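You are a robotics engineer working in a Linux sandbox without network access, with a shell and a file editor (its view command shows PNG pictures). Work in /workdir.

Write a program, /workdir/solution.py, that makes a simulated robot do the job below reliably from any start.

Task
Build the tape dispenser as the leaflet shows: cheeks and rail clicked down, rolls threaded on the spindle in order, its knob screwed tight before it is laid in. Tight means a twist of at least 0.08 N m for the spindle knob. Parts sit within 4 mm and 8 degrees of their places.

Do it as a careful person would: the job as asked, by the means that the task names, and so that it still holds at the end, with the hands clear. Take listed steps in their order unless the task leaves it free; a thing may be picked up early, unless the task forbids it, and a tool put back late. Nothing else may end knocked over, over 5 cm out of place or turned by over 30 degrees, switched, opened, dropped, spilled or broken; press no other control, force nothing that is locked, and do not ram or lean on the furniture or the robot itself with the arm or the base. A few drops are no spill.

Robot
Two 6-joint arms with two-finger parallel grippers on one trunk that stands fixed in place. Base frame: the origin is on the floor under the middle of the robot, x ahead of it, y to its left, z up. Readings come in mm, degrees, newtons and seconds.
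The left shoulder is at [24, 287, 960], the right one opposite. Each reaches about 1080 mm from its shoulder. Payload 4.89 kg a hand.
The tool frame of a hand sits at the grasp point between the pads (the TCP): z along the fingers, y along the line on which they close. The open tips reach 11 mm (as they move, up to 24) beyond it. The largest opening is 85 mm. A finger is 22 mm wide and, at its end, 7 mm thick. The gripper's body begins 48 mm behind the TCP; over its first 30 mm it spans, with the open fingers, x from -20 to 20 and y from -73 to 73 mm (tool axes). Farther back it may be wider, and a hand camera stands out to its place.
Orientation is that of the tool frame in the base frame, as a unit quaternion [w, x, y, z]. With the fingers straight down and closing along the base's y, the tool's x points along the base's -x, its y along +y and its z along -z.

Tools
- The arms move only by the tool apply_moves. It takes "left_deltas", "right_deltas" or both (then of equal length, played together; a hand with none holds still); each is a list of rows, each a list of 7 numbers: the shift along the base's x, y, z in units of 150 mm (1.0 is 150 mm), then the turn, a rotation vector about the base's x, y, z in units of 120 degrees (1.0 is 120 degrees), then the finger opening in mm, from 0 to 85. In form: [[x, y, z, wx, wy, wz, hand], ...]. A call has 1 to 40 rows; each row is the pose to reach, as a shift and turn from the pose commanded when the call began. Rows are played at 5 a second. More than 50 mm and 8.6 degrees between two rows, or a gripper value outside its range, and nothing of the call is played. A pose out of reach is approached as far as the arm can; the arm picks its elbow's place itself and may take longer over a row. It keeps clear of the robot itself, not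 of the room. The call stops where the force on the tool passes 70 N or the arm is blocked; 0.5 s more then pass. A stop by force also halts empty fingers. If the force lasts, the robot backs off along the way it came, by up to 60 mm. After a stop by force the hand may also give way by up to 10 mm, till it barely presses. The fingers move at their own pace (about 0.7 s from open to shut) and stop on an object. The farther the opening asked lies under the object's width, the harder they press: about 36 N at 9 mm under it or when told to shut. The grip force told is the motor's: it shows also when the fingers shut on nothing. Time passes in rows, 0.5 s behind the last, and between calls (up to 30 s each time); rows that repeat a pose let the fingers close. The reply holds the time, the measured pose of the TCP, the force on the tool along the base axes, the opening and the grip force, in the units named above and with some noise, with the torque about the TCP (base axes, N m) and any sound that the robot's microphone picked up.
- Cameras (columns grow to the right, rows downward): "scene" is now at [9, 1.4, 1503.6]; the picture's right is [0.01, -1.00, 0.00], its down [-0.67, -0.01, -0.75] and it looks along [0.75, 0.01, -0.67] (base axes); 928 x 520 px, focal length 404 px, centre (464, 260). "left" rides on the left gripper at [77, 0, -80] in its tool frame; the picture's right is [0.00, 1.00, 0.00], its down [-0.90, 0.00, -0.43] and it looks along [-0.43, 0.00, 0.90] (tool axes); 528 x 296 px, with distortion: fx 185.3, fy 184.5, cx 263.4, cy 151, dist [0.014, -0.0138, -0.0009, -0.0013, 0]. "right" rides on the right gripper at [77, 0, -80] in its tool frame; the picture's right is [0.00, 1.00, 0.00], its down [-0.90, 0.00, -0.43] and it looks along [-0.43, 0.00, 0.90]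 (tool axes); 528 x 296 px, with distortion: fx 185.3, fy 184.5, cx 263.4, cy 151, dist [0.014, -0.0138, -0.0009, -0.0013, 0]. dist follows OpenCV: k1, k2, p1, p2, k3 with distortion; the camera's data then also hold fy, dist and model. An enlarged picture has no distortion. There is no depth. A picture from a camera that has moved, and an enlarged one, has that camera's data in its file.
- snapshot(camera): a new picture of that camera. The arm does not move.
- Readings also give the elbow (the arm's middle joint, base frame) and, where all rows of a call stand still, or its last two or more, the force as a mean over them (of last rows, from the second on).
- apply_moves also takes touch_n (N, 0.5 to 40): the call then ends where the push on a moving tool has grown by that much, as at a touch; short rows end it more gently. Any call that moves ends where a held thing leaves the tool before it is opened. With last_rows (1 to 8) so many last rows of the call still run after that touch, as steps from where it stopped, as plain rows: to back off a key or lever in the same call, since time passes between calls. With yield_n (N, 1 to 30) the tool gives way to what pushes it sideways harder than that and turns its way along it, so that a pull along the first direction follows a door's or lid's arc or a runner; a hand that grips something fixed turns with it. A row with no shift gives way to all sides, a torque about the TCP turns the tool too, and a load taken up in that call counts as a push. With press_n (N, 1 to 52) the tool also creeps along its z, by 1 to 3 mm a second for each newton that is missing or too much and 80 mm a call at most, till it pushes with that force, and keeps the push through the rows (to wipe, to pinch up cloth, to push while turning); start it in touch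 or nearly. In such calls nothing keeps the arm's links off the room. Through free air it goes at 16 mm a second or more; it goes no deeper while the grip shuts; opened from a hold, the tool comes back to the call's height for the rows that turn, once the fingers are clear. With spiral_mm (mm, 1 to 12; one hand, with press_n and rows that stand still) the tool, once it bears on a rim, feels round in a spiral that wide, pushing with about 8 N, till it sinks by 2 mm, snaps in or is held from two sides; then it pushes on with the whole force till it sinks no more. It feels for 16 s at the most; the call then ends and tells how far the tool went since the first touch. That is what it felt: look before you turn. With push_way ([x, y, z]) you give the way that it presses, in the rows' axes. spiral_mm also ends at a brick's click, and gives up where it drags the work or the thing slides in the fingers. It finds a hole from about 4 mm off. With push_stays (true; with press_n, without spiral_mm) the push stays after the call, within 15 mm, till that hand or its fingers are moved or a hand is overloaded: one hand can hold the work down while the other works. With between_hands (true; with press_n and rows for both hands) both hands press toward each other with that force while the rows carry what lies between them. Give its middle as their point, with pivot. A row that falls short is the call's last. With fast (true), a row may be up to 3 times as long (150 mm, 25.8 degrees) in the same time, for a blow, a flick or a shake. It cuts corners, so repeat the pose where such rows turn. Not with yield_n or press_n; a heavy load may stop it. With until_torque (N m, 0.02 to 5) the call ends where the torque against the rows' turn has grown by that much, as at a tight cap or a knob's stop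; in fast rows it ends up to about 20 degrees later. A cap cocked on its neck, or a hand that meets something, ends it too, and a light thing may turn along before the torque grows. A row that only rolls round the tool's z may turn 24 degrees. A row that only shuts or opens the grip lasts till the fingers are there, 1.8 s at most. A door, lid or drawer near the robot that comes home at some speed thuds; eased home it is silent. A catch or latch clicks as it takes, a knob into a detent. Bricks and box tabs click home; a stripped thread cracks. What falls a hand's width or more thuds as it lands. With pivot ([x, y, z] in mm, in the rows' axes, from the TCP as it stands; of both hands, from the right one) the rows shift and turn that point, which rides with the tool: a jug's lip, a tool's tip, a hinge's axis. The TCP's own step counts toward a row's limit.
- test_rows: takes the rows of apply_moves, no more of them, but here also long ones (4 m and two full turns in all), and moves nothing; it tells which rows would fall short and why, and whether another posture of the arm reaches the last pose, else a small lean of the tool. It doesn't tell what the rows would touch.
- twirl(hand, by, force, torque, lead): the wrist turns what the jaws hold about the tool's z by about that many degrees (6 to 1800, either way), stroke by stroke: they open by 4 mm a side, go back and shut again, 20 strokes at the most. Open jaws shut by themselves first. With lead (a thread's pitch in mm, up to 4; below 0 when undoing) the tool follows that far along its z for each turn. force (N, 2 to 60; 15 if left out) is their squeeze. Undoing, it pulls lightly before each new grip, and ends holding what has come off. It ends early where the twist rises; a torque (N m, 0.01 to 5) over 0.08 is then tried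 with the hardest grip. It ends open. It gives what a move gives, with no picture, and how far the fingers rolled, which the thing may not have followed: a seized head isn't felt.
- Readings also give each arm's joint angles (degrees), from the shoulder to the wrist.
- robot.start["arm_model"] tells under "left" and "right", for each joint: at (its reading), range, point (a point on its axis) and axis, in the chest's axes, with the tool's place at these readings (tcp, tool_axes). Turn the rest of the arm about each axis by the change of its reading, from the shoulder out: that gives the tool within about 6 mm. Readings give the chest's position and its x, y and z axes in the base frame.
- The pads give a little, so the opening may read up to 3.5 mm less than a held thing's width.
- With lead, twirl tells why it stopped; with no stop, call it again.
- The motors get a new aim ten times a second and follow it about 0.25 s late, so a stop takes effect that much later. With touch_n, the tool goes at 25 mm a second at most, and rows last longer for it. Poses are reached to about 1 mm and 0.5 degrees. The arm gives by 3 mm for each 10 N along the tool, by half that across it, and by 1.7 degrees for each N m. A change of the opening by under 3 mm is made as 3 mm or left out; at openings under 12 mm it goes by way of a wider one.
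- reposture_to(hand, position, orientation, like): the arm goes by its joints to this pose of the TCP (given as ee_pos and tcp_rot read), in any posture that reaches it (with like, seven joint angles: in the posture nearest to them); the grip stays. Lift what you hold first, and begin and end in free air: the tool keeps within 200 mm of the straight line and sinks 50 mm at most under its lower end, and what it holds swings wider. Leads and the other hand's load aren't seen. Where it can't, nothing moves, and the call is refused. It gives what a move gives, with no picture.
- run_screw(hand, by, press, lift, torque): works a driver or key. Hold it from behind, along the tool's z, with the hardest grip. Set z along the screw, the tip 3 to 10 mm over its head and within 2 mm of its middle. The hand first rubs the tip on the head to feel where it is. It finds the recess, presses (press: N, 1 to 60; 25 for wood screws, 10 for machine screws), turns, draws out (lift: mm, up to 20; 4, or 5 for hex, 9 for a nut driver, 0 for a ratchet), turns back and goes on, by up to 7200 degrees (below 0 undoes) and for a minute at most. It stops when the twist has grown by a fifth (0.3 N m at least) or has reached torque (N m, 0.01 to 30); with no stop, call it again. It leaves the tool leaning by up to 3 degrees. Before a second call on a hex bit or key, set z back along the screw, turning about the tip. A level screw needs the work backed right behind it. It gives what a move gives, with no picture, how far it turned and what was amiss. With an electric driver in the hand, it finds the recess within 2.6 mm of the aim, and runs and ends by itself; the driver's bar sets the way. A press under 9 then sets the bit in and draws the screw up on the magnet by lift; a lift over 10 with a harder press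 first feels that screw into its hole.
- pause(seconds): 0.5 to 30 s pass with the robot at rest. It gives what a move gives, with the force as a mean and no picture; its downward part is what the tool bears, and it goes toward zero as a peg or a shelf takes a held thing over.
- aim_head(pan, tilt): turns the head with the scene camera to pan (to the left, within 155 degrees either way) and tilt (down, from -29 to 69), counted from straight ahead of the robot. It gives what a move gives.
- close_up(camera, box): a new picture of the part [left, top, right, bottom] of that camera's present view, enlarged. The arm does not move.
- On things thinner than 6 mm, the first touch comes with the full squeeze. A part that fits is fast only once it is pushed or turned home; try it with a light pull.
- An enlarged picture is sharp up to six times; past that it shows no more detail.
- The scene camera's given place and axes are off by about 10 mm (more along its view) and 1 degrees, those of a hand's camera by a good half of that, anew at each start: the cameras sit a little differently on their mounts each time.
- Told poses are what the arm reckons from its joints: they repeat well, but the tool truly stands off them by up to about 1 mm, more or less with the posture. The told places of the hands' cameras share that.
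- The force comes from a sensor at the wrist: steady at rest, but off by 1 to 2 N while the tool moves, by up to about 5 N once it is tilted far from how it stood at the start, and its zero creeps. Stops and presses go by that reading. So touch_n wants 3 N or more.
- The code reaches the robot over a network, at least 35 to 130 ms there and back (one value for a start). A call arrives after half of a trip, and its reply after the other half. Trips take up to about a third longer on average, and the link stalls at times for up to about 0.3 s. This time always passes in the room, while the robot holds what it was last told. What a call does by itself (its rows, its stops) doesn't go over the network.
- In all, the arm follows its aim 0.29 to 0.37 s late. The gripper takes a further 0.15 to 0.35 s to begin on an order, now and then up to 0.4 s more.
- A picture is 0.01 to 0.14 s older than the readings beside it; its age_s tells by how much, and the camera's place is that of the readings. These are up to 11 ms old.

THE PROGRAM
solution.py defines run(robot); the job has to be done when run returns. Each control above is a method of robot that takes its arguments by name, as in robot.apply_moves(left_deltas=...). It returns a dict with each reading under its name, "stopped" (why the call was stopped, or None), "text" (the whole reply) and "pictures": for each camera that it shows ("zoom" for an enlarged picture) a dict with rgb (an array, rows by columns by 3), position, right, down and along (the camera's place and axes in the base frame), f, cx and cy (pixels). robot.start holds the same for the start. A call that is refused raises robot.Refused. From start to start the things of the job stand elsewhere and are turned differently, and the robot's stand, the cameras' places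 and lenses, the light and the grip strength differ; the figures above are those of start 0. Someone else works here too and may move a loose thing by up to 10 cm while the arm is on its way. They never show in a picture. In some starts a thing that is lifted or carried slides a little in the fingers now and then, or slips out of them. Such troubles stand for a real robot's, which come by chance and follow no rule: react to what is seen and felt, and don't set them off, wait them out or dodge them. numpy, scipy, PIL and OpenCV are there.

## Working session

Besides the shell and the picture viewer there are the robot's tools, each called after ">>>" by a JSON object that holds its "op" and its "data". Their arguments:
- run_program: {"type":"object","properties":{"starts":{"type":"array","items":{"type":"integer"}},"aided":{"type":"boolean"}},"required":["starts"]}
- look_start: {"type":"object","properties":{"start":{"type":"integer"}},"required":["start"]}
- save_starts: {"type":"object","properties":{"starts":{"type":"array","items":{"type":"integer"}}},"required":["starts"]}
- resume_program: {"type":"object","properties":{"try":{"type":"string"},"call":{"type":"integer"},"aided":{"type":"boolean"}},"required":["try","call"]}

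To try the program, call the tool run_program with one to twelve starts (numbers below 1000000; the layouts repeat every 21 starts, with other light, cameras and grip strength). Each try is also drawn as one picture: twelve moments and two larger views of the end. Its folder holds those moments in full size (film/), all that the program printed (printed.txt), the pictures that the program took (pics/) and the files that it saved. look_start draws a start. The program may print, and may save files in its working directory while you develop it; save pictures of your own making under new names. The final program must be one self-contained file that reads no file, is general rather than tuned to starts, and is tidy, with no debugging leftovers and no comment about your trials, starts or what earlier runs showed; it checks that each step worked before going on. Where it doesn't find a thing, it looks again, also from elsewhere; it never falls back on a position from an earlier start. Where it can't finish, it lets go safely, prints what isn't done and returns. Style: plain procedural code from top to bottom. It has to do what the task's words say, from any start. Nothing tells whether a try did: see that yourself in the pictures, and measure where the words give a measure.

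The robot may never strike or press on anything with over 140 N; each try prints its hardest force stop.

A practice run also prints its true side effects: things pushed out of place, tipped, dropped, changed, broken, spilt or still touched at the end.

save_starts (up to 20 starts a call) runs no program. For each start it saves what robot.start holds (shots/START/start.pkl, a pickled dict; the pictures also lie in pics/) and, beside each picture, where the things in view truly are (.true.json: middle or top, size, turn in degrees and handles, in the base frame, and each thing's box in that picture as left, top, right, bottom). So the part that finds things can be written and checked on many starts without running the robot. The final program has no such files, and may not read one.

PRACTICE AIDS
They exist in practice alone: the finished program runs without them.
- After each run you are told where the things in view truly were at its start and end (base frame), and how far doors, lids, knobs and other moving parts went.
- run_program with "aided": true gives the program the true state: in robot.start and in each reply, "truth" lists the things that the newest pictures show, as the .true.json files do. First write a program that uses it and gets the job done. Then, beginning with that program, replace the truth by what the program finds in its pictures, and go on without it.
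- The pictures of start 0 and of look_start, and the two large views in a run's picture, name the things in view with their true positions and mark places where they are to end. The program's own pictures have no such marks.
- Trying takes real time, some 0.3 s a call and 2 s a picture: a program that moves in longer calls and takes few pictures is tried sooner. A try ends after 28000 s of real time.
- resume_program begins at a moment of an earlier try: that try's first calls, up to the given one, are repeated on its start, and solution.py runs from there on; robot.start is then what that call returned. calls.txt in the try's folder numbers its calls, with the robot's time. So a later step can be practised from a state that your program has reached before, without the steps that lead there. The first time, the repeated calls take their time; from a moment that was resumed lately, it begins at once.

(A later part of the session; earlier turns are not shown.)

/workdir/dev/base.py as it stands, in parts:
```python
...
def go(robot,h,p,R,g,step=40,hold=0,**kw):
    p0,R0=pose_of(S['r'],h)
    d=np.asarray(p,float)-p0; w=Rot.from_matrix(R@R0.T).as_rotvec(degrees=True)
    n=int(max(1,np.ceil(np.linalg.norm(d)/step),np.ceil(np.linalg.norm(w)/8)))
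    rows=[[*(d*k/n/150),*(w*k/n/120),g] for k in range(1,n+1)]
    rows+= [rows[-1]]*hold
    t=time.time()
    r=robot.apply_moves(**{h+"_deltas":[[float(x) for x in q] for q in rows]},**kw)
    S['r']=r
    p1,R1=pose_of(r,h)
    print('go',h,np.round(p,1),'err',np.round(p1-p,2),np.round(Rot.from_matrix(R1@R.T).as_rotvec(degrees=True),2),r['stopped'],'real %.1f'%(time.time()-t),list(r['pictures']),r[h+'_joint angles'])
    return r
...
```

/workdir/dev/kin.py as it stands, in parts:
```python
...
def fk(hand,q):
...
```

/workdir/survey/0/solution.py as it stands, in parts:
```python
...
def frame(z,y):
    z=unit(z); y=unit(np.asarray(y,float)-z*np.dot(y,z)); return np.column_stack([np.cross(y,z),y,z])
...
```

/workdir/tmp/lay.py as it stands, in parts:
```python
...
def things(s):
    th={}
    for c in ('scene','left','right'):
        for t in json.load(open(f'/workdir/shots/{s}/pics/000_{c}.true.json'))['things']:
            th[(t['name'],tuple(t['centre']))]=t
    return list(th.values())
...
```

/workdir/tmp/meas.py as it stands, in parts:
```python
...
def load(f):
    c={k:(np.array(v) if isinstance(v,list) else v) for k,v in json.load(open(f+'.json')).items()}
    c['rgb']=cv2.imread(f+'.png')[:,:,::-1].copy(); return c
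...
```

View /workdir/tmp/m.png

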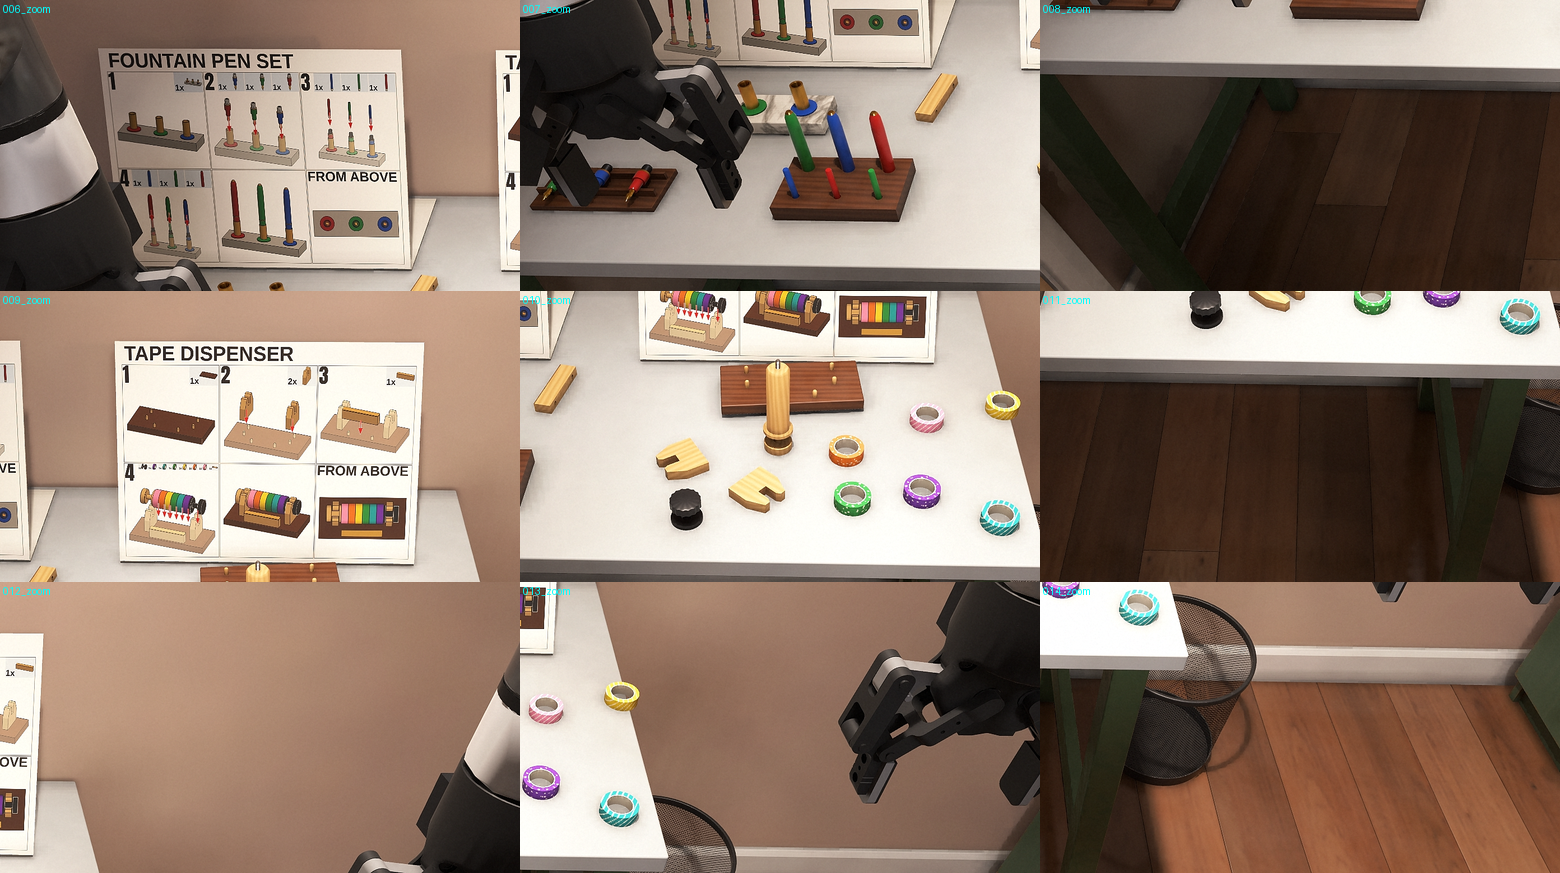

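```bash
mkdir -p /workdir/src /workdir/exp; cd /workdir
cat > src/10_head.py <<'EOF'
"""Builds the tape dispenser: cheeks, rail, rolls, knob, then the spindle is laid in.

Lengths are in mm and angles in degrees. A pose is a 4 x 4 matrix in the robot's base frame.
`job` holds all that is known: the last readings, where things lie and what the hands hold.
"""
from functools import lru_cache
from itertools import product
from types import SimpleNamespace

import cv2
import numpy as np
from scipy import ndimage
from scipy.optimize import least_squares, linear_sum_assignment
from scipy.spatial.distance import cdist
from scipy.spatial.transform import Rotation

HANDS = ("left", "right")
OTHER = {"left": "right", "right": "left"}
X, Y, Z = np.eye(3)


class Setback(Exception):
    """A step did not work out; the text says why."""


# ---------------------------------------------------------------- poses

def unit(vectors):
    vectors = np.asarray(vectors, float)
    return vectors / np.maximum(np.linalg.norm(vectors, axis=-1, keepdims=True), 1e-9)


def shift(x=0.0, y=0.0, z=0.0):
    pose = np.eye(4)
    pose[:3, 3] = x, y, z
    return pose


def turn(axis, degrees=1.0):
    pose = np.eye(4)
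    pose[:3, :3] = cv2.Rodrigues(np.radians(degrees) * np.asarray(axis, float))[0]
    return pose


def nudge(six):
    """The pose for three shifts and a rotation vector."""
    return shift(*six[:3]) @ turn(six[3:])


def inverse(pose):
    return np.linalg.inv(pose)


def place(pose, points):
    """Points carried by a pose, or by each of many poses."""
    turned = np.asarray(points, float) @ np.swapaxes(pose[..., :3, :3], -1, -2)
    return turned + (pose[..., None, :3, 3] if pose.ndim > 2 else pose[:3, 3])


def step_between(start, end):
    """Shift and rotation vector, along the base axes, that lead from one pose to another."""
    rotation = Rotation.from_matrix(end[..., :3, :3] @ np.swapaxes(start[..., :3, :3], -1, -2))
    return end[..., :3, 3] - start[..., :3, 3], rotation.as_rotvec(degrees=True)


def apart(start, end):
    """Distance and angle between two poses."""
    return [np.linalg.norm(step, axis=-1) for step in step_between(start, end)]


def straight(start, end, spacing=5.0):
    """Poses on the straight way from one pose to another."""
    move, spin = step_between(start, end)
    count = int(max(np.linalg.norm(move), 3 * np.linalg.norm(spin)) / spacing) + 2
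    shares = np.linspace(0, 1, count)[:, None]
    poses = np.tile(start, (count, 1, 1))
    poses[:, :3, :3] = Rotation.from_rotvec(shares * spin, degrees=True).as_matrix() @ start[:3, :3]
    poses[:, :3, 3] += shares * move
    return poses


EOF
cat > src/20_shapes.py <<'EOF'
# ---------------------------------------------------------------- shapes

def prism(outline, low, high, frame=np.eye(4), plain=False):
    """An outline in x and y, drawn out along z. A plain solid lacks the thing's own colour."""
    outline = np.array(outline, float)
    return SimpleNamespace(outline=outline, round=False, frame=frame, plain=plain,
                           low=np.append(outline.min(0), low), high=np.append(outline.max(0), high))


def block(xs, ys, zs, frame=np.eye(4), plain=False):
    return prism([(xs[0], ys[0]), (xs[1], ys[0]), (xs[1], ys[1]), (xs[0], ys[1])], *zs, frame, plain)


def lathe(outline, frame=np.eye(4), plain=False):
    """An outline of (radius, height) points, turned round z."""
    outline = np.array(outline, float)
    radius, top = outline.max(0)
    return SimpleNamespace(outline=outline, round=True, frame=frame, plain=plain,
                           low=np.array([-radius, -radius, outline[:, 1].min()]),
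                           high=np.array([radius, radius, top]))


BASE_TOP = 21.0
PEG_HEIGHT = 10.0
PEGS = [(-59, -4), (-59, 24), (59, -4), (59, 24), (-29, -33), (29, -33)]
SEATS = {"cheek": [shift(x, 10, BASE_TOP) @ turn(Z, 90) for x in (-59, 59)],
         "rail": [shift(0, -33, BASE_TOP)]}
ROLL_HEIGHT = 15.0
FLANGE_TOP = 32.5
BARREL_TOP = 125.5
STUD_TOP = 138.0
KNOB_HEIGHT = 33.0
CRADLE = shift(-79, 10, BASE_TOP + 36) @ turn(Y, 90)
LEAN = turn(Y, 15) @ turn(Z, -90) @ turn(X, 90)
SPINDLE_FOOT = [(0, 0), (18, 0), (18, 11.5), (6, 11.5), (6, 28.5), (19, 28.5), (19, FLANGE_TOP)]
KNOB_OUTLINE = [(0, 0), (19, 0), (19, 4), (6, 4), (6, 21), (18, 21), (18, KNOB_HEIGHT), (0, KNOB_HEIGHT)]
SHAPES = {
    "table": [block((-300, 300), (-600, 600), (-30, 0))],
    "wall": [block((300, 400), (-1500, 1500), (-100, 1500))],
    "leaflet": [block((-210, 210), (0, 274), (-3, 0), LEAN), block((0, 190), (-210, 210), (0, 2))],
    "base": [block((-95, 95), (-45, 45), (1, BASE_TOP))]
    + [lathe([(0, 0), (3, 0), (3, 7), (1.5, PEG_HEIGHT), (0, PEG_HEIGHT)], shift(*peg, BASE_TOP), True)
       for peg in PEGS],
    "cheek": [prism([(-27, 0), (27, 0), (27, 30), (17, 52), (10, 52), (7, 49), (6.5, 30), (-6.5, 30), (-7, 49),
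                     (-10, 52), (-17, 52), (-27, 30)], -7, 7, turn(X, 90))],
    "rail": [block((-45, 45), (-7, 7), (0, 24))],
    "roll": [lathe([(16.5, 0), (22, 0), (22, ROLL_HEIGHT), (16.5, ROLL_HEIGHT)]),
             lathe([(15, 0), (16.5, 0), (16.5, ROLL_HEIGHT), (15, ROLL_HEIGHT)], plain=True)],
    "spindle": [lathe(SPINDLE_FOOT + [(14, FLANGE_TOP), (14, 122), (11.75, BARREL_TOP), (0, BARREL_TOP)]),
                lathe([(0, BARREL_TOP), (3, BARREL_TOP), (3, STUD_TOP), (0, STUD_TOP)], plain=True)],
    "knob": [lathe(KNOB_OUTLINE)],
}


def kind_of(name):
    """Things are named by their kind and, if there are several, a second word: "roll pink"."""
    return name.split()[0]


def outline_distance(outline, points, on_axis):
    """Signed distance from flat points to a closed outline; a side on the turning axis is no surface."""
    start, side = outline, np.roll(outline, -1, 0) - outline
    dx, dy = points[:, :1] - start[:, 0], points[:, 1:] - start[:, 1]
    share = np.clip((dx * side[:, 0] + dy * side[:, 1]) / (side ** 2).sum(1), 0, 1)
    distance = np.hypot(dx - share * side[:, 0], dy - share * side[:, 1])
    if on_axis:
        distance = distance[:, (start[:, 0] > 0) | (side[:, 0] != 0)]
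    crossed = ((dy >= 0) != (dy >= side[:, 1])) & ((dx * side[:, 1] - dy * side[:, 0]) * side[:, 1] < 0)
    return np.where(crossed.sum(1) % 2, -1, 1) * distance.min(1)


def distance_to(kind, pose, points, exact_within=30.0):
    """Signed distance from points to a thing; farther off, its solids' boxes stand in for it."""
    nearest = np.full(len(points), np.inf)
    for solid in SHAPES[kind]:
        local = place(inverse(pose @ solid.frame), points)
        beyond = np.maximum(solid.low - local, local - solid.high)
        distance = np.sqrt((np.maximum(beyond, 0) ** 2).sum(1))
        close = distance < exact_within
        if solid.round:
            flat = np.column_stack([np.hypot(*local[close, :2].T), local[close, 2]])
            distance[close] = outline_distance(solid.outline, flat, True)
        else:
            across, along = outline_distance(solid.outline, local[close, :2], False), beyond[close, 2]
            distance[close] = (np.hypot(np.maximum(across, 0), np.maximum(along, 0))
                               + np.minimum(np.maximum(across, along), 0))
        nearest = np.minimum(nearest, distance)
    return nearest


def along_line(start, end, spacing):
    count = max(1, round(np.linalg.norm(np.subtract(end, start)) / spacing))
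    return np.array(start) + np.outer((np.arange(count) + 0.5) / count, np.subtract(end, start))


def ring(radius, height, spacing):
    angles = np.linspace(0, 2 * np.pi, max(6, round(2 * np.pi * radius / spacing)), endpoint=False)
    return np.column_stack([radius * np.cos(angles), radius * np.sin(angles), np.full(len(angles), height)])


@lru_cache(None)
def skin(kind, spacing):
    """Points all over a thing's surface, and which of them have the thing's own colour."""
    points, coloured = [], []
    for solid in SHAPES[kind]:
        sides = zip(solid.outline, np.roll(solid.outline, -1, 0))
        rim = np.vstack([solid.outline] + [along_line(start, end, spacing) for start, end in sides])
        if solid.round:
            local = np.vstack([ring(radius, height, spacing) for radius, height in rim if radius > 0])
        else:
            xs, ys, zs = [np.linspace(low, high, int((high - low) / spacing) + 2)
                          for low, high in zip(solid.low, solid.high)]
            face = np.array(list(product(xs, ys)))
            face = face[outline_distance(solid.outline, face, False) < 0]
            local = np.array([(*p, z) for z in zs for p in rim] + [(*p, z) for z in zs[[0, -1]] for p in face])
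        points.append(place(solid.frame, local))
        coloured.append(np.full(len(local), not solid.plain))
    return np.vstack(points), np.concatenate(coloured)


def middle_of(kind):
    points = skin(kind, 8.0)[0]
    return (points.min(0) + points.max(0)) / 2


EOF
cat > src/30_arm.py <<'EOF'
# ---------------------------------------------------------------- the arms and what they could hit

SHOULDER = np.array([60.0, 420.0, 960.0])
MIRROR = {"left": np.eye(4), "right": np.diag([1.0, -1.0, 1.0, 1.0])}
JOINT_LOW = np.array([-165, -90, 14, -60, 22, -170])
JOINT_HIGH = np.array([165, 107, 158, 267, 158, 170])
PARKED = np.array([-8.0, -22.0, 112.0, 90.0, 90.0, -8.0])
HAND_CAMERA = shift(77, 0, -80) @ turn(Y, -25.5) @ turn(Z, 90)
SPARE_ROOM = {"leaflet": 6.0, "wall": 30.0}


def arm_at(hand, joints):
    """For rows of six joint angles: the tool's poses, and the middles and radii of balls that fill the links."""
    pan, lift, bend, pitch, yaw, roll = np.radians(np.atleast_2d(joints)).T[..., None]
    out = np.cos(pan) * X - np.sin(pan) * Y
    side = np.sin(pan) * X + np.cos(pan) * Y
    shoulder = SHOULDER - 138 * side
    elbow = shoulder + 425 * (np.sin(lift) * out + np.cos(lift) * Z)
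    wrist = elbow + 131 * side + 392 * (np.sin(lift + bend) * out + np.cos(lift + bend) * Z)
    link = np.cos(lift + bend - pitch) * out - np.sin(lift + bend - pitch) * Z
    z = np.sin(yaw) * np.cross(side, link) - np.cos(yaw) * side
    x = np.sin(roll) * np.cross(z, link) - np.cos(roll) * link
    bent, flange = wrist - 127 * side, wrist - 127 * side + 100 * link
    tools = np.tile(np.eye(4), (len(z), 1, 1))
    tools[:, :3] = np.stack([x, np.cross(z, x), z, flange + 242 * z], -1)
    limbs = [(shoulder, elbow, 6, 75), (elbow + 131 * side, wrist, 8, 54), (wrist + 22 * side, bent, 4, 54),
             (bent - 22 * link, flange, 3, 54), (flange - 22 * z, flange + 40 * z, 2, 54)]
    middles = np.concatenate([np.linspace(start, end, count, axis=1) for start, end, count, _ in limbs], 1)
    radii = np.concatenate([np.full(count, radius) for _, _, count, radius in limbs])
    return MIRROR[hand] @ tools @ MIRROR[hand], middles @ MIRROR[hand][:3, :3], radii


def joints_for(hand, tools):
    """Joint angles for tool poses, elbow up and wrist unflipped; not-a-number where out of reach."""
    tools = MIRROR[hand] @ np.reshape(tools, (-1, 4, 4)) @ MIRROR[hand]
    x, z = tools[:, :3, 0], tools[:, :3, 2]
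    flange = tools[:, :3, 3] - 242 * z - SHOULDER
    with np.errstate(invalid="ignore"):
        pan = -np.arctan2(flange[:, 1], flange[:, 0]) - np.arcsin(134 / np.hypot(flange[:, 0], flange[:, 1]))
        out = np.outer(np.cos(pan), X) - np.outer(np.sin(pan), Y)
        side = np.cross(Z, out)
        link = unit(np.cross(z, side))
        wrist = flange - 100 * link
        ahead, height = (wrist * out).sum(1), wrist[:, 2]
        bend = np.arccos((ahead ** 2 + height ** 2 - 425 ** 2 - 392 ** 2) / (2 * 425 * 392))
        lift = np.arctan2(ahead, height) - np.arctan2(392 * np.sin(bend), 425 + 392 * np.cos(bend))
        pitch = (lift + bend + np.arctan2(link[:, 2], (link * out).sum(1)) + 1.35) % (2 * np.pi) - 1.35
        yaw = np.arccos(-(z * side).sum(1))
        roll = np.arctan2((x * np.cross(z, link)).sum(1), -(x * link).sum(1))
    return np.degrees(np.column_stack([pan, lift, bend, pitch, yaw, roll]))


def joint_room(joints):
    """How far the nearest joint is from its limit; below zero where a pose is out of reach."""
    return np.nan_to_num(np.minimum(joints - JOINT_LOW, JOINT_HIGH - joints).min(-1), nan=-99.0)


def tip_reach(opening):
    """How far the fingertips stand beyond the tool's grasp point."""
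    return np.sqrt(57 ** 2 - (opening / 2 - 5.5) ** 2) - 32.4


@lru_cache(None)
def gripper_balls(opening):
    """Rows of x, y, z and radius in the tool's frame; the first 30 fill the pads."""
    tip, half = tip_reach(opening), opening / 2
    swing = np.radians(46 * (1 - opening / 85) - 7)
    knuckle = (30.6 + 31.7 * np.cos(swing), -83.5 + 31.7 * np.sin(swing))
    chain = [(30.6, -83.5), knuckle, (half + 25.7, tip - 51), (half + 9, tip - 30)]
    links = np.vstack([np.linspace(start, end, 4)[:3] for start, end in zip(chain, chain[1:])]
                      + [np.linspace((17, -70), (half + 9, tip - 45), 3)])
    pads = [(x, half + 3.5, tip - back, 3.5) for x in (-7.5, 0, 7.5) for back in (3.5, 10, 17, 24, 31)]
    rest = [(x, half + 6.8, tip - back, 6.8) for x in (-5, 5) for back in (13, 22, 31)]
    rest += [(x, y, z, 9.5) for x in (-11, 11) for y, z in links] + [(0, 15, -69, 21)]
    body = [(*point, 21) for point in ring(22, -94, 18)] + [(0, 0, z, 45) for z in (-115, -145, -175)]
    body += [(-42, 0, -92, 19), (-42, 0, -110, 19), (55, 0, -100, 21), (78, 0, -97, 24)]
    pads, rest = np.array(pads), np.array(rest)
    return np.vstack([pads, pads * [1, -1, 1, 1], rest, rest * [1, -1, 1, 1], body])


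def robot_balls(hand, tools, opening, load=None):
    """Middles and radii of balls that fill an arm, its gripper and its load, for each tool pose."""
    balls = gripper_balls(round(opening))
    if load:
        points = place(load.grip, skin(kind_of(load.name), 9.0)[0])
        balls = np.vstack([balls, np.column_stack([points, np.zeros(len(points))])])
    _, links, radii = arm_at(hand, np.nan_to_num(joints_for(hand, tools)))
    middles = np.concatenate([place(np.reshape(tools, (-1, 4, 4)), balls[:, :3]), links], 1)
    return middles, np.concatenate([balls[:, 3], radii])


def robot_now(job, hand):
    middles, radii = robot_balls(hand, job.tool[hand], job.opening[hand], job.load[hand])
    return middles[0], radii


def room_at(job, points, skip=()):
    """Distance from points to the nearest thing on the table, the table itself or the wall."""
    room = np.full(len(points), 99.0)
    for name, pose in job.things.items():
        kind = kind_of(name)
        if name in skip:
            continue
        near = slice(None)
        if kind not in ("table", "wall", "leaflet"):
            near = np.abs(points - pose[:3, 3]).max(1) < 200
        room[near] = np.minimum(room[near], distance_to(kind, pose, points[near]) - SPARE_ROOM.get(kind, 0))
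    if job.clutter is not None:
        cells = (place(inverse(job.things["table"]), points) - CLUTTER_CORNER) / CLUTTER_CELL
        room = np.minimum(room, ndimage.map_coordinates(job.clutter, cells.T, order=1, cval=99.0))
    return room


def clearance(job, hand, tools, opening, load=None, skip=(), alone=False):
    """For each tool pose, how far the arm and its load keep from all else; below zero if it can't be taken."""
    tools = np.reshape(tools, (-1, 4, 4))
    clear = np.full(len(tools), -99.0)
    reached = np.flatnonzero(joint_room(joints_for(hand, tools)) > 0)
    others, other_radii = robot_now(job, OTHER[hand])
    for batch in np.array_split(reached, len(reached) // 100 + 1) if len(reached) else []:
        middles, radii = robot_balls(hand, tools[batch], opening, load)
        points = middles.reshape(-1, 3)
        room = room_at(job, points, skip)
        trunk = np.hypot(np.maximum(points[:, 0] - 60, 0), np.maximum(np.abs(points[:, 1]) - 60, 0)) - 90
        room = np.minimum(room, trunk)
        if not alone:
            near = np.flatnonzero((cdist(points, others[::8]).min(1) < 260))
            room[near] = np.minimum(room[near], (cdist(points[near], others) - other_radii).min(1))
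        clear[batch] = (room.reshape(len(batch), -1) - radii).min(1)
    return clear


CLUTTER_CORNER = np.array([-400.0, -700.0, 0.0])
CLUTTER_CELL = 8.0


EOF
cat > src/40_motion.py <<'EOF'
# ---------------------------------------------------------------- moving

def note(job, reply):
    """Keeps a reply's readings."""
    job.reply = reply
    for hand in HANDS:
        w, x, y, z = reply[hand + "_tcp_rot"]
        job.tool[hand] = shift(*reply[hand + "_ee_pos"])
        job.tool[hand][:3, :3] = Rotation.from_quat([x, y, z, w]).as_matrix()
        job.opening[hand] = float(np.clip(reply[hand + "_finger_gap"], 0, 85))
    return reply


def send(job, hand, tools, **options):
    """Plays tool poses as the rows of one call."""
    moves, spins = step_between(job.tool[hand], np.reshape(tools, (-1, 4, 4)))
    rows = np.column_stack([moves / 150, spins / 120, np.full(len(moves), job.asked[hand])])
    return note(job, job.robot.apply_moves(**{hand + "_deltas": rows.tolist()}, **options))


def paced(path, pace):
    """Poses along a path, at most `pace` mm from each other, closer together at both ends."""
    distances, angles = apart(path[:-1], path[1:])
    spent = np.append(0, np.cumsum(np.maximum(distances / pace, angles / min(7.5, pace / 3)) + 1e-6))
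    ramp = min(2.0, spent[-1] / 2)
    times = np.linspace(0, spent[-1] + 2 * ramp, int(spent[-1] + 2 * ramp) + 2)[1:]
    eased = np.interp(times, [0, ramp, 2 * ramp, times[-1] - 2 * ramp + 1e-9, times[-1] - ramp, times[-1]],
                      [0, ramp / 4, ramp, spent[-1] - ramp, spent[-1] - ramp / 4, spent[-1]])
    poses = []
    for position in np.interp(eased, spent, np.arange(len(path))):
        index = min(int(position), len(path) - 2)
        move, spin = step_between(path[index], path[index + 1])
        pose = turn(spin, position - index) @ path[index]
        pose[:3, 3] = path[index, :3, 3] + (position - index) * move
        poses.append(pose)
    return np.array(poses)


def follow(job, hand, path, pace=40.0):
    """Moves along a path and checks that the tool got there."""
    poses = paced(path, pace)
    for batch in np.array_split(poses, len(poses) // 39 + 1):
        if send(job, hand, [*batch, batch[-1]])["stopped"]:
            raise Setback(f"the {hand} arm was stopped: {job.reply['stopped']}")
    distance, angle = apart(job.tool[hand], path[-1])
    if distance > 6 or angle > 4:
        raise Setback(f"the {hand} arm fell short by {distance:.0f} mm and {angle:.0f} degrees")


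def glide(job, hand, goal, pace=15.0):
    follow(job, hand, straight(job.tool[hand], goal), pace)


def set_fingers(job, hand, opening):
    job.asked[hand] = float(np.clip(opening, 0, 85))
    return send(job, hand, [job.tool[hand]] * 2)


def arc(hand, start, end, height):
    """A way that turns the wrist as its joints would, while the tool rises to a height and goes straight across."""
    first, last = joints_for(hand, np.array([start, end]))
    length = np.linalg.norm(end[:3, 3] - start[:3, 3])
    shares = np.linspace(0, 1, int(max(length / 14, np.abs(last - first).max() / 3)) + 2)[:, None]
    across = arm_at(hand, first + shares * (last - first))[0]
    if height is not None:
        across[:, :3, 3] = start[:3, 3] + shares * (end[:3, 3] - start[:3, 3])
        across[:, 2, 3] = np.maximum(across[:, 2, 3], height)
    return np.concatenate([straight(start, across[0], 10), across[1:-1], straight(across[-1], end, 10)])


def passable(job, hand, path, margin, skip=()):
    """Whether a path keeps a margin from everything; near its ends it may keep as little as they do."""
    joints = joints_for(hand, path)
    if joint_room(joints).min() < -3 or np.abs(np.diff(joints, axis=0)).max() > 20:
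        return False
    clear = clearance(job, hand, path, job.opening[hand], job.load[hand], skip)
    gone = np.append(0, np.cumsum(apart(path[:-1], path[1:])[0]))
    wanted = np.minimum(clear[0] + 0.15 * gone, clear[-1] + 0.15 * (gone[-1] - gone)) - 1.5
    return bool(np.all(clear >= np.minimum(wanted, margin)))


def find_way(job, hand, goal):
    """A free path for the tool. A load is carried as low as it can be."""
    start, table = job.tool[hand], job.things["table"][2, 3]
    heights = [table + rise for rise in (0, 60, 90, 120, 160, 200, 250, 320)]
    ways = heights + [None] if job.load[hand] else [None] + heights
    for height in ways:
        path = arc(hand, start, goal, height)
        if passable(job, hand, path, 14):
            return path
    chance = np.random.default_rng(0)
    halfway = joints_for(hand, np.array([start, goal])).mean(0)
    stops = arm_at(hand, halfway + chance.normal(0, [14, 14, 18, 30, 25, 50], (400, 6)))[0]
    stops = stops[clearance(job, hand, stops, job.opening[hand], job.load[hand]) > 25]
    detours = apart(start, stops)[0] + apart(goal, stops)[0]
    for stop in stops[np.argsort(detours)][:80:2]:
        for height in (None, table + 120):
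            path = np.concatenate([arc(hand, start, stop, height), arc(hand, stop, goal, height)])
            if passable(job, hand, path, 10):
                return path
    raise Setback(f"no free way for the {hand} arm")


def travel(job, hand, goal):
    follow(job, hand, find_way(job, hand, goal), 30.0 if job.load[hand] else 45.0)


def park(job, hand):
    goal = arm_at(hand, PARKED)[0][0]
    if apart(job.tool[hand], goal)[0] > 10:
        travel(job, hand, goal)


EOF
cat > build.py <<'EOF'
import sys,glob
parts=[open(f).read() for f in sorted(glob.glob('/workdir/src/*.py'))]
txt=''.join(parts).rstrip()+'\n'
open('/workdir/dev/core.py','w').write(txt)
for f in sys.argv[1:]:
    txt+='\n\n'+open(f).read()
open('/workdir/solution.py','w').write(txt)
print(len(txt.splitlines()),'lines')
EOF
cp solution.py exp/survey_old.py
python build.py
cd dev; python - <<'EOF'
from core import *
import kin
q=np.array([-8,-22,112,90,90,-8.])+np.random.randn(6)*15
for h in HANDS:
    T=arm_at(h,q)[0][0]; print(np.abs(T-kin.fk(h,q)).max(), np.abs(joints_for(h,T)-q).max())
print(HAND_CAMERA.round(3)); print(LEAN.round(2)); print(gripper_balls(85).shape, gripper_balls(85)[:,1].max())
for k in SHAPES:
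    if k not in('wall','table','leaflet'): print(k,len(skin(k,9.0)[0]),len(skin(k,1.5)[0]), np.abs(distance_to(k,np.eye(4),skin(k,3.)[0])).max())
print(distance_to('cheek',np.eye(4),np.array([[0,0,10.],[0,0,40],[0,10,10],[15,0,35]])),distance_to('spindle',np.eye(4),np.array([[0,0,60.],[10,0,20],[30,0,60]])))
EOF
```

```text
453 lines
0.0 2.842170943040401e-14
0.0 2.842170943040401e-14
[[  0.     -0.903  -0.431  77.   ]
 [  1.      0.      0.      0.   ]
 [  0.     -0.431   0.903 -80.   ]
 [  0.      0.      0.      1.   ]]
[[ 0.    0.26 -0.97  0.  ]
 [-1.    0.   -0.    0.  ]
 [-0.    0.97  0.26  0.  ]
 [ 0.    0.    0.    1.  ]]
(107, 4) 68.2
base 952 21682 2.842170943040401e-14
cheek 177 3895 3.2612801348363973e-16
rail 138 3668 7.105427357601002e-15
roll 244 4294 3.552713678800501e-15
spindle 319 7238 7.32410687763558e-15
knob 150 3322 3.552713678800501e-15
[-7.         6.7608173  3.        -7.       ] [-14.   4.  16.]
```

```bash
cd /workdir; python - <<'EOF'
import pickle
th=pickle.load(open('survey/3/truth.pkl','rb'))
for t in th:
    if any(k in t['name'] for k in('leaf','base','cheek','rail','knob','spindle','pink')): print(t)
print([t['name'] for t in th])
import json
print(json.load(open('survey/3/pics/010_zoom.json')))
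print(json.load(open('survey/3/pics/018_zoom.json')))
EOF
cat runs/009_start3/calls.txt | head -20
```

```text
{'name': 'dispenser base', 'centre': [702.0, -65.0, 755.0], 'size': [190.0, 90.0, 31.0], 'yaw': -143.0, 'tilt': 0, 'foot_top_z': [740.0, 771.0]}
{'name': 'tape spindle', 'centre': [645.0, 143.0, 809.0], 'size': [38.0, 38.0, 138.0], 'yaw': 173.0, 'tilt': 0, 'foot_top_z': [740.0, 878.0]}
{'name': 'pink tape roll', 'centre': [624.0, 29.0, 747.0], 'size': [44.0, 44.0, 15.0], 'yaw': -99.0, 'tilt': 0, 'foot_top_z': [740.0, 755.0]}
{'name': 'dispenser cheek', 'centre': [716.0, 256.0, 747.0], 'size': [14.0, 54.0, 52.0], 'yaw': -111.0, 'tilt': 90, 'foot_top_z': [740.0, 754.0]}
{'name': 'dispenser cheek', 'centre': [787.0, 190.0, 747.0], 'size': [14.0, 54.0, 52.0], 'yaw': 43.0, 'tilt': 90, 'foot_top_z': [740.0, 754.0]}
{'name': 'tape rail', 'centre': [801.0, 68.0, 747.0], 'size': [90.0, 14.0, 24.0], 'yaw': -69.0, 'tilt': 90, 'foot_top_z': [740.0, 754.0]}
{'name': 'spindle knob', 'centre': [886.0, 89.0, 756.0], 'size': [38.0, 38.0, 33.0], 'yaw': 57.0, 'tilt': 0, 'foot_top_z': [740.0, 773.0]}
['dispenser base', 'tape spindle', 'pink tape roll', 'orange tape roll', 'yellow tape roll', 'green tape roll', 'teal tape roll', 'purple tape roll', 'dispenser cheek', 'dispenser cheek', 'tape rail', 'spindle knob']
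{'position': [-3.3, -11.5, 1486.5], 'right': [-0.1369, -0.9906, 0.0], 'down': [-0.7887, 0.109, -0.605], 'along': [0.5993, -0.0829, -0.7962], 'f': 1599.4, 'cx': 620.2, 'cy': 368.7, 'age_s': 0.045}
{'position': [485.6, 25.3, 1029.9], 'right': [-0.0003, 1.0, 0.0013], 'down': [0.994, 0.0002, 0.1094], 'along': [0.1094, 0.0012, -0.994], 'f': 403.6, 'cx': 263.8, 'cy': 2.0, 'age_s': 0.015}
1 5.7 s apply_moves
2 11.3 s apply_moves
3 11.3 s snapshot
4 11.4 s close_up
5 11.4 s close_up
6 11.5 s close_up
7 11.5 s close_up
8 11.6 s close_up
9 11.7 s close_up
10 11.7 s close_up
11 11.8 s close_up
12 11.8 s close_up
13 17.5 s apply_moves
14 19.1 s apply_moves
15 19.1 s close_up
16 21.2 s apply_moves
17 21.2 s close_up
18 23.4 s apply_moves
19 23.5 s close_up
20 23.5 s snapshot
```

```bash
cd /workdir; wc -l src/*.py
cat > src/50_vision.py <<'EOF'
# ---------------------------------------------------------------- pictures

PICTURE_SIZE = {"scene": (928, 520), "left": (528, 296), "right": (528, 296)}
FLAT = np.eye(6)[:, [0, 1, 5]]
FREE = np.eye(6)


def as_view(job, camera, picture):
    """A picture with its camera's told pose and with the robot as it stood in front of it."""
    told = shift(*picture["position"])
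    told[:3, :3] = np.column_stack([picture[axis] for axis in ("right", "down", "along")])
    told[:3, :3] = Rotation.from_matrix(told[:3, :3]).as_matrix()
    balls = [np.column_stack(robot_balls(hand, job.tool[hand], job.opening[hand])[0].transpose(2, 1, 0)[:, :, 0]
                             .tolist() + [robot_balls(hand, job.tool[hand], job.opening[hand])[1]])
             for hand in HANDS]
    return SimpleNamespace(camera=camera, told=told, f=picture["f"], centre=np.array([picture["cx"], picture["cy"]]),
                           rgb=np.asarray(picture["rgb"], np.float32), balls=np.vstack(balls), maps={})


def eye_of(job, view):
    return view.told @ job.mounts[view.camera]


def project(view, eye, points):
    """Pixels and depths of points."""
    local = (points - eye[:3, 3]) @ eye[:3, :3]
    depth = np.maximum(local[..., 2], 1.0)
    return view.centre + view.f * local[..., :2] / depth[..., None], depth


def in_picture(view, pixels, border=2):
    return np.all((pixels > border) & (pixels < np.array(view.rgb.shape[1::-1]) - 1 - border), -1)


def sample(image, pixels):
    """An image's values at rows of pixels."""
    pixels = np.asarray(pixels, np.float32)
    return cv2.remap(image, pixels[..., 0], pixels[..., 1], cv2.INTER_LINEAR, borderMode=cv2.BORDER_REPLICATE)


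def whole_view(job, camera):
    """What is needed to aim a close-up: the camera's pose and lens, without a picture."""
    lens = job.lenses[camera]
    told = job.head if camera == "scene" else job.tool[camera] @ HAND_CAMERA
    return SimpleNamespace(camera=camera, told=told, f=lens["f"], centre=np.array([lens["cx"], lens["cy"]]))


def close_up(job, camera, points):
    """An enlarged picture that holds these points."""
    whole, size = whole_view(job, camera), np.array(PICTURE_SIZE[camera])
    pixels = np.clip(project(whole, eye_of(job, whole), points)[0], 0, size)
    half = size / 2 * np.clip((np.ptp(pixels, axis=0) / size).max(), 1 / 6, 0.98)
    middle = np.clip((pixels.min(0) + pixels.max(0)) / 2, half + 1, size - half - 1)
    reply = job.robot.close_up(camera=camera, box=np.append(middle - half, middle + half).tolist())
    return as_view(job, camera, reply["pictures"]["zoom"])


def picture_of(job, camera, kind, pose, margin):
    points = place(pose, skin(kind, 9.0)[0])
    return close_up(job, camera, np.vstack([points + margin * way for way in (X, -X, Y, -Y)]))


# ---------------------------------------------------------------- fitting a shape to the edges in a picture

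def edges_of(kind, pose, eye, spacing):
    """Points on a thing's edges and round outlines, with their directions, in the thing's frame."""
    points, ways = [], []
    for solid in SHAPES[kind]:
        sides = list(zip(solid.outline, np.roll(solid.outline, -1, 0)))
        if solid.round:
            x, y, _ = place(inverse(pose @ solid.frame), eye[:3, 3])
            rings = [ring(radius, height, spacing) for radius, height in solid.outline if radius > 0]
            pieces = [(circle, unit(np.cross(Z, circle))) for circle in rings]
            lines = []
            for ((radius, low), (upper, high)), sign in product(sides, (-1, 1)):
                if 0 < radius == upper < np.hypot(x, y) and low < high:
                    angle = np.arctan2(y, x) + sign * np.arccos(radius / np.hypot(x, y))
                    lines.append([(radius * np.cos(angle), radius * np.sin(angle), z) for z in (low, high)])
        else:
            heights, pieces = (solid.low[2], solid.high[2]), []
            lines = [((*start, z), (*end, z)) for start, end in sides for z in heights]
            lines += [[(*corner, z) for z in heights] for corner in solid.outline]
        for start, end in lines:
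            line = along_line(start, end, spacing)
            pieces.append((line, np.tile(unit(np.subtract(end, start)), (len(line), 1))))
        points += [place(solid.frame, piece) for piece, _ in pieces]
        ways += [way @ solid.frame[:3, :3].T for _, way in pieces]
    return np.vstack(points), np.vstack(ways)


def hidden_by(kind, pose, eye, points):
    """Which points a thing hides from the camera."""
    rays, hidden = unit(eye[:3, 3] - points), np.zeros(len(points), bool)
    for index, solid in enumerate(SHAPES[kind]):
        frame = inverse(pose @ solid.frame)
        starts, ways = place(frame, points), rays @ frame[:3, :3].T + 1e-9
        bounds = np.sort([(solid.low - starts) / ways, (solid.high - starts) / ways], 0)
        enter, leave = np.maximum(bounds[0].max(1), 0.0), bounds[1].min(1)
        crossing = np.flatnonzero((leave > enter + 0.5) & ~hidden)
        lengths = np.linspace(enter[crossing], leave[crossing], 26, axis=1)[:, 1:-1, None]
        inner = (starts[crossing, None] + lengths * ways[crossing, None]).reshape(-1, 3)
        flat = np.column_stack([np.hypot(*inner[:, :2].T), inner[:, 2]]) if solid.round else inner[:, :2]
        hidden[crossing] = (outline_distance(solid.outline, flat, solid.round) < -0.03).reshape(-1, 24).any(1)
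    return hidden


def behind_robot(view, eye, points):
    balls = view.balls[np.linalg.norm(view.balls[:, :3] - eye[:3, 3], axis=1) > view.balls[:, 3] + 12]
    rays, towards = points - eye[:3, 3], balls[:, :3] - eye[:3, 3]
    lengths = np.linalg.norm(rays, axis=1, keepdims=True)
    ahead = (rays / lengths) @ towards.T
    return np.any(((towards ** 2).sum(1) - ahead ** 2 < balls[:, 3] ** 2) & (ahead > 0) & (ahead < lengths), 1)


def in_sight(job, view, name, pose, points):
    """Which points of a thing show in a picture: not hidden by itself, by another thing or by the robot."""
    eye = eye_of(job, view)
    seen = in_picture(view, project(view, eye, points)[0]) & ~behind_robot(view, eye, points)
    others = dict(job.things, **{load.name: job.tool[hand] @ load.grip for hand, load in job.load.items() if load})
    for other, at in dict(others, **{name: pose}).items():
        if other == name or kind_of(other) not in ("table", "wall"):
            seen[seen] = ~hidden_by(kind_of(other), at, eye, points[seen])
    return seen


def smoothed(view, blur):
    key = ("smooth", round(blur, 1))
    if key not in view.maps:
        view.maps[key] = cv2.GaussianBlur(np.log(view.rgb + 40), (0, 0), key[1])
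    return view.maps[key]


def edges_across(job, view, name, pose, reach):
    """For each model edge point in sight: the picture's edges on a line across it, up to `reach` mm either way."""
    kind, eye = kind_of(name), eye_of(job, view)
    local, ways = edges_of(kind, pose, eye, max(2.0, np.ptp(skin(kind, 30.0)[0]) / 70))
    seen = in_sight(job, view, name, pose, place(pose, local))
    local, ways = local[seen], ways[seen] @ pose[:3, :3].T
    if len(local) < 12:
        return None
    points = place(pose, local)
    pixels, depth = project(view, eye, points)
    along = unit(project(view, eye, points + 0.1 * ways)[0] - pixels)
    normals, scale = along[:, ::-1] * [1, -1], view.f / depth
    pitch = max(0.5, reach * np.median(scale) / 24)
    offsets = pitch * np.arange(-26, 27)
    image = smoothed(view, max(0.7, pitch, 0.12 * np.median(scale)))
    lines = pixels[:, None] + offsets[:, None] * normals[:, None]
    half = np.maximum(0.7 * scale, 1.5)[:, None, None] * along[:, None]
    colours = np.mean([sample(image, lines + share * half) for share in (-1, -0.5, 0, 0.5, 1)], 0)
    slope = np.linalg.norm(colours[:, 2:] - colours[:, :-2], axis=2)
    before, here, after = slope[:, :-2], slope[:, 1:-1], slope[:, 2:]
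    fine = (before - after) / np.minimum(before - 2 * here + after, -1e-9) / 2
    usual = max(0.5 * np.median(slope.max(1)), 0.02)
    strength = np.where((here > before) & (here >= after), here ** 2 / (here ** 2 + usual ** 2), 0)
    return SimpleNamespace(view=view, local=local, pixels=pixels, normals=normals, scale=scale, strength=strength,
                           offsets=offsets[2:-2] + pitch * np.clip(fine, -0.5, 0.5))


def match(found, moved, width):
    """The offset of the picture's edge that lies nearest to each moved model point, and the trust in it."""
    width = np.maximum(width * found.scale, 0.9)[:, None]
    weights = found.strength * np.exp(-0.5 * ((found.offsets - moved[:, None]) / width) ** 2)
    sharp = weights ** 2 + 1e-12
    return (sharp * found.offsets).sum(1) / sharp.sum(1), weights.max(1)


def fit(job, views, name, pose, reach, freedom=FLAT):
    """Moves a thing's model onto the pictures' edges. The columns of `freedom` are the shifts and turns
    about its middle, along the base axes, that it may make. Also tells what share of its edges were found."""
    for reach in (reach, max(reach / 2.5, 1.5), 1.5):
        middle = place(pose, middle_of(kind_of(name)))
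        sightings = [found for found in (edges_across(job, view, name, pose, reach) for view in views) if found]
        if not sightings:
            return SimpleNamespace(pose=pose, support=0.0, sightings=[])
        for found in sightings:
            eye, points = eye_of(job, found.view), place(pose, found.local)
            moves = [place(nudge(0.01 * way), points - middle) + middle for way in freedom.T]
            found.rates = np.column_stack([100 * ((project(found.view, eye, move)[0] - found.pixels)
                                                  * found.normals).sum(1) for move in moves])
        change = np.zeros(freedom.shape[1])
        for width in np.geomspace(reach / 2, max(reach / 8, 0.3), 8):
            normal, pull = np.eye(len(change)) * 0.05, np.zeros(len(change))
            for found in sightings:
                found.aim, found.trust = match(found, found.rates @ change, width)
                weighted = found.rates.T * found.trust / (found.scale ** 2 + 4)
                normal, pull = normal + weighted @ found.rates, pull + weighted @ found.aim
            change = np.linalg.solve(normal, pull)
        pose = shift(*middle) @ nudge(freedom @ change) @ shift(*-middle) @ pose
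    support = np.concatenate([match(found, found.rates @ change, 0.6)[1] for found in sightings]).mean()
    return SimpleNamespace(pose=pose, support=support, sightings=sightings)


EOF
python - <<'EOF'
import re
p='/workdir/src/50_vision.py'; s=open(p).read()
a=s.index("    balls = [np.column_stack(robot_balls"); b=s.index("    return SimpleNamespace(camera=camera, told=told, f=picture")
s=s[:a]+"""    arms = [robot_balls(hand, job.tool[hand], job.opening[hand]) for hand in HANDS]
    balls = [np.column_stack([middles[0], radii]) for middles, radii in arms]
"""+s[b:]
open(p,'w').write(s)
p='/workdir/src/20_shapes.py'; s=open(p).read()
s=s.replace('''def middle_of(kind):
    points = skin(kind, 8.0)[0]
    return (points.min(0) + points.max(0)) / 2
''','''@lru_cache(None)
def bounds_of(kind):
    """The lowest and the highest corner of the box round a thing."""
    corners = np.vstack([place(solid.frame, list(product(*zip(solid.low, solid.high)))) for solid in SHAPES[kind]])
    return np.array([corners.min(0), corners.max(0)])


def middle_of(kind):
    return bounds_of(kind).mean(0)
''')
open(p,'w').write(s)
p='/workdir/src/50_vision.py'; s=open(p).read()
s=s.replace("np.ptp(skin(kind, 30.0)[0]) / 70","np.ptp(bounds_of(kind), axis=0).max() / 70")
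open(p,'w').write(s)
EOF
cat > dev/off.py <<'EOF'
import sys,json,glob,pickle,time
sys.path.insert(0,'/workdir/dev'); sys.path.insert(0,'/workdir/tmp')
from core import *
def blank():
    return SimpleNamespace(tool={h:arm_at(h,PARKED)[0][0] for h in HANDS},opening={h:85. for h in HANDS},asked={h:85. for h in HANDS},
        load={h:None for h in HANDS},things={},clutter=None,mounts={c:np.eye(4) for c in ('scene','left','right')})
def loadpic(f):
    f=f[:-4] if f.endswith('.png') else f
    c=json.load(open(f+'.json')); c['rgb']=cv2.imread(f+'.png')[:,:,::-1].copy(); return c
def draw(job,view,name,pose,im=None,col=(0,255,0),spacing=None,k=1):
    if im is None: im=cv2.resize(view.rgb.astype(np.uint8)[:,:,::-1].copy(),None,fx=k,fy=k,interpolation=cv2.INTER_CUBIC)
    kind=kind_of(name); eye=eye_of(job,view)
    l,_=edges_of(kind,pose,eye,spacing or max(1.5,np.ptp(bounds_of(kind),axis=0).max()/100)); P=place(pose,l); P=P[in_sight(job,view,name,pose,P)]
    for u in project(view,eye,P)[0]:
        u=(u+.5)*k-.5
        cv2.circle(im,(int(round(u[0]*8)),int(round(u[1]*8))),6,col,-1,cv2.LINE_AA,3)
    return im
def mont(ims,cols,w,out='/workdir/tmp/m.png'):
    ims=[cv2.resize(i,(w,int(w*ims[0].shape[0]/ims[0].shape[1])),interpolation=cv2.INTER_AREA) for i in ims]
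    while len(ims)%cols: ims.append(ims[0]*0)
    cv2.imwrite(out,np.vstack([np.hstack(ims[i:i+cols]) for i in range(0,len(ims),cols)]))
def label(im,t):
    cv2.putText(im,str(t),(4,24),0,0.8,(255,255,0),2); return im
def yaw_of(T): return np.degrees(np.arctan2(T[1,0],T[0,0]))
EOF
python build.py; cd dev; python - <<'EOF'
from off import *
ims=[]
for s in range(20):
    f=glob.glob(f'/workdir/survey/{s}/pics/00[1-9]_scene.png')[0]
    ims.append(label(cv2.imread(f)[20:440,100:828].copy(),s))
mont(ims,4,440)
EOF
```

```text
   81 src/10_head.py
  125 src/20_shapes.py
  136 src/30_arm.py
  113 src/40_motion.py
  455 total
651 lines
```

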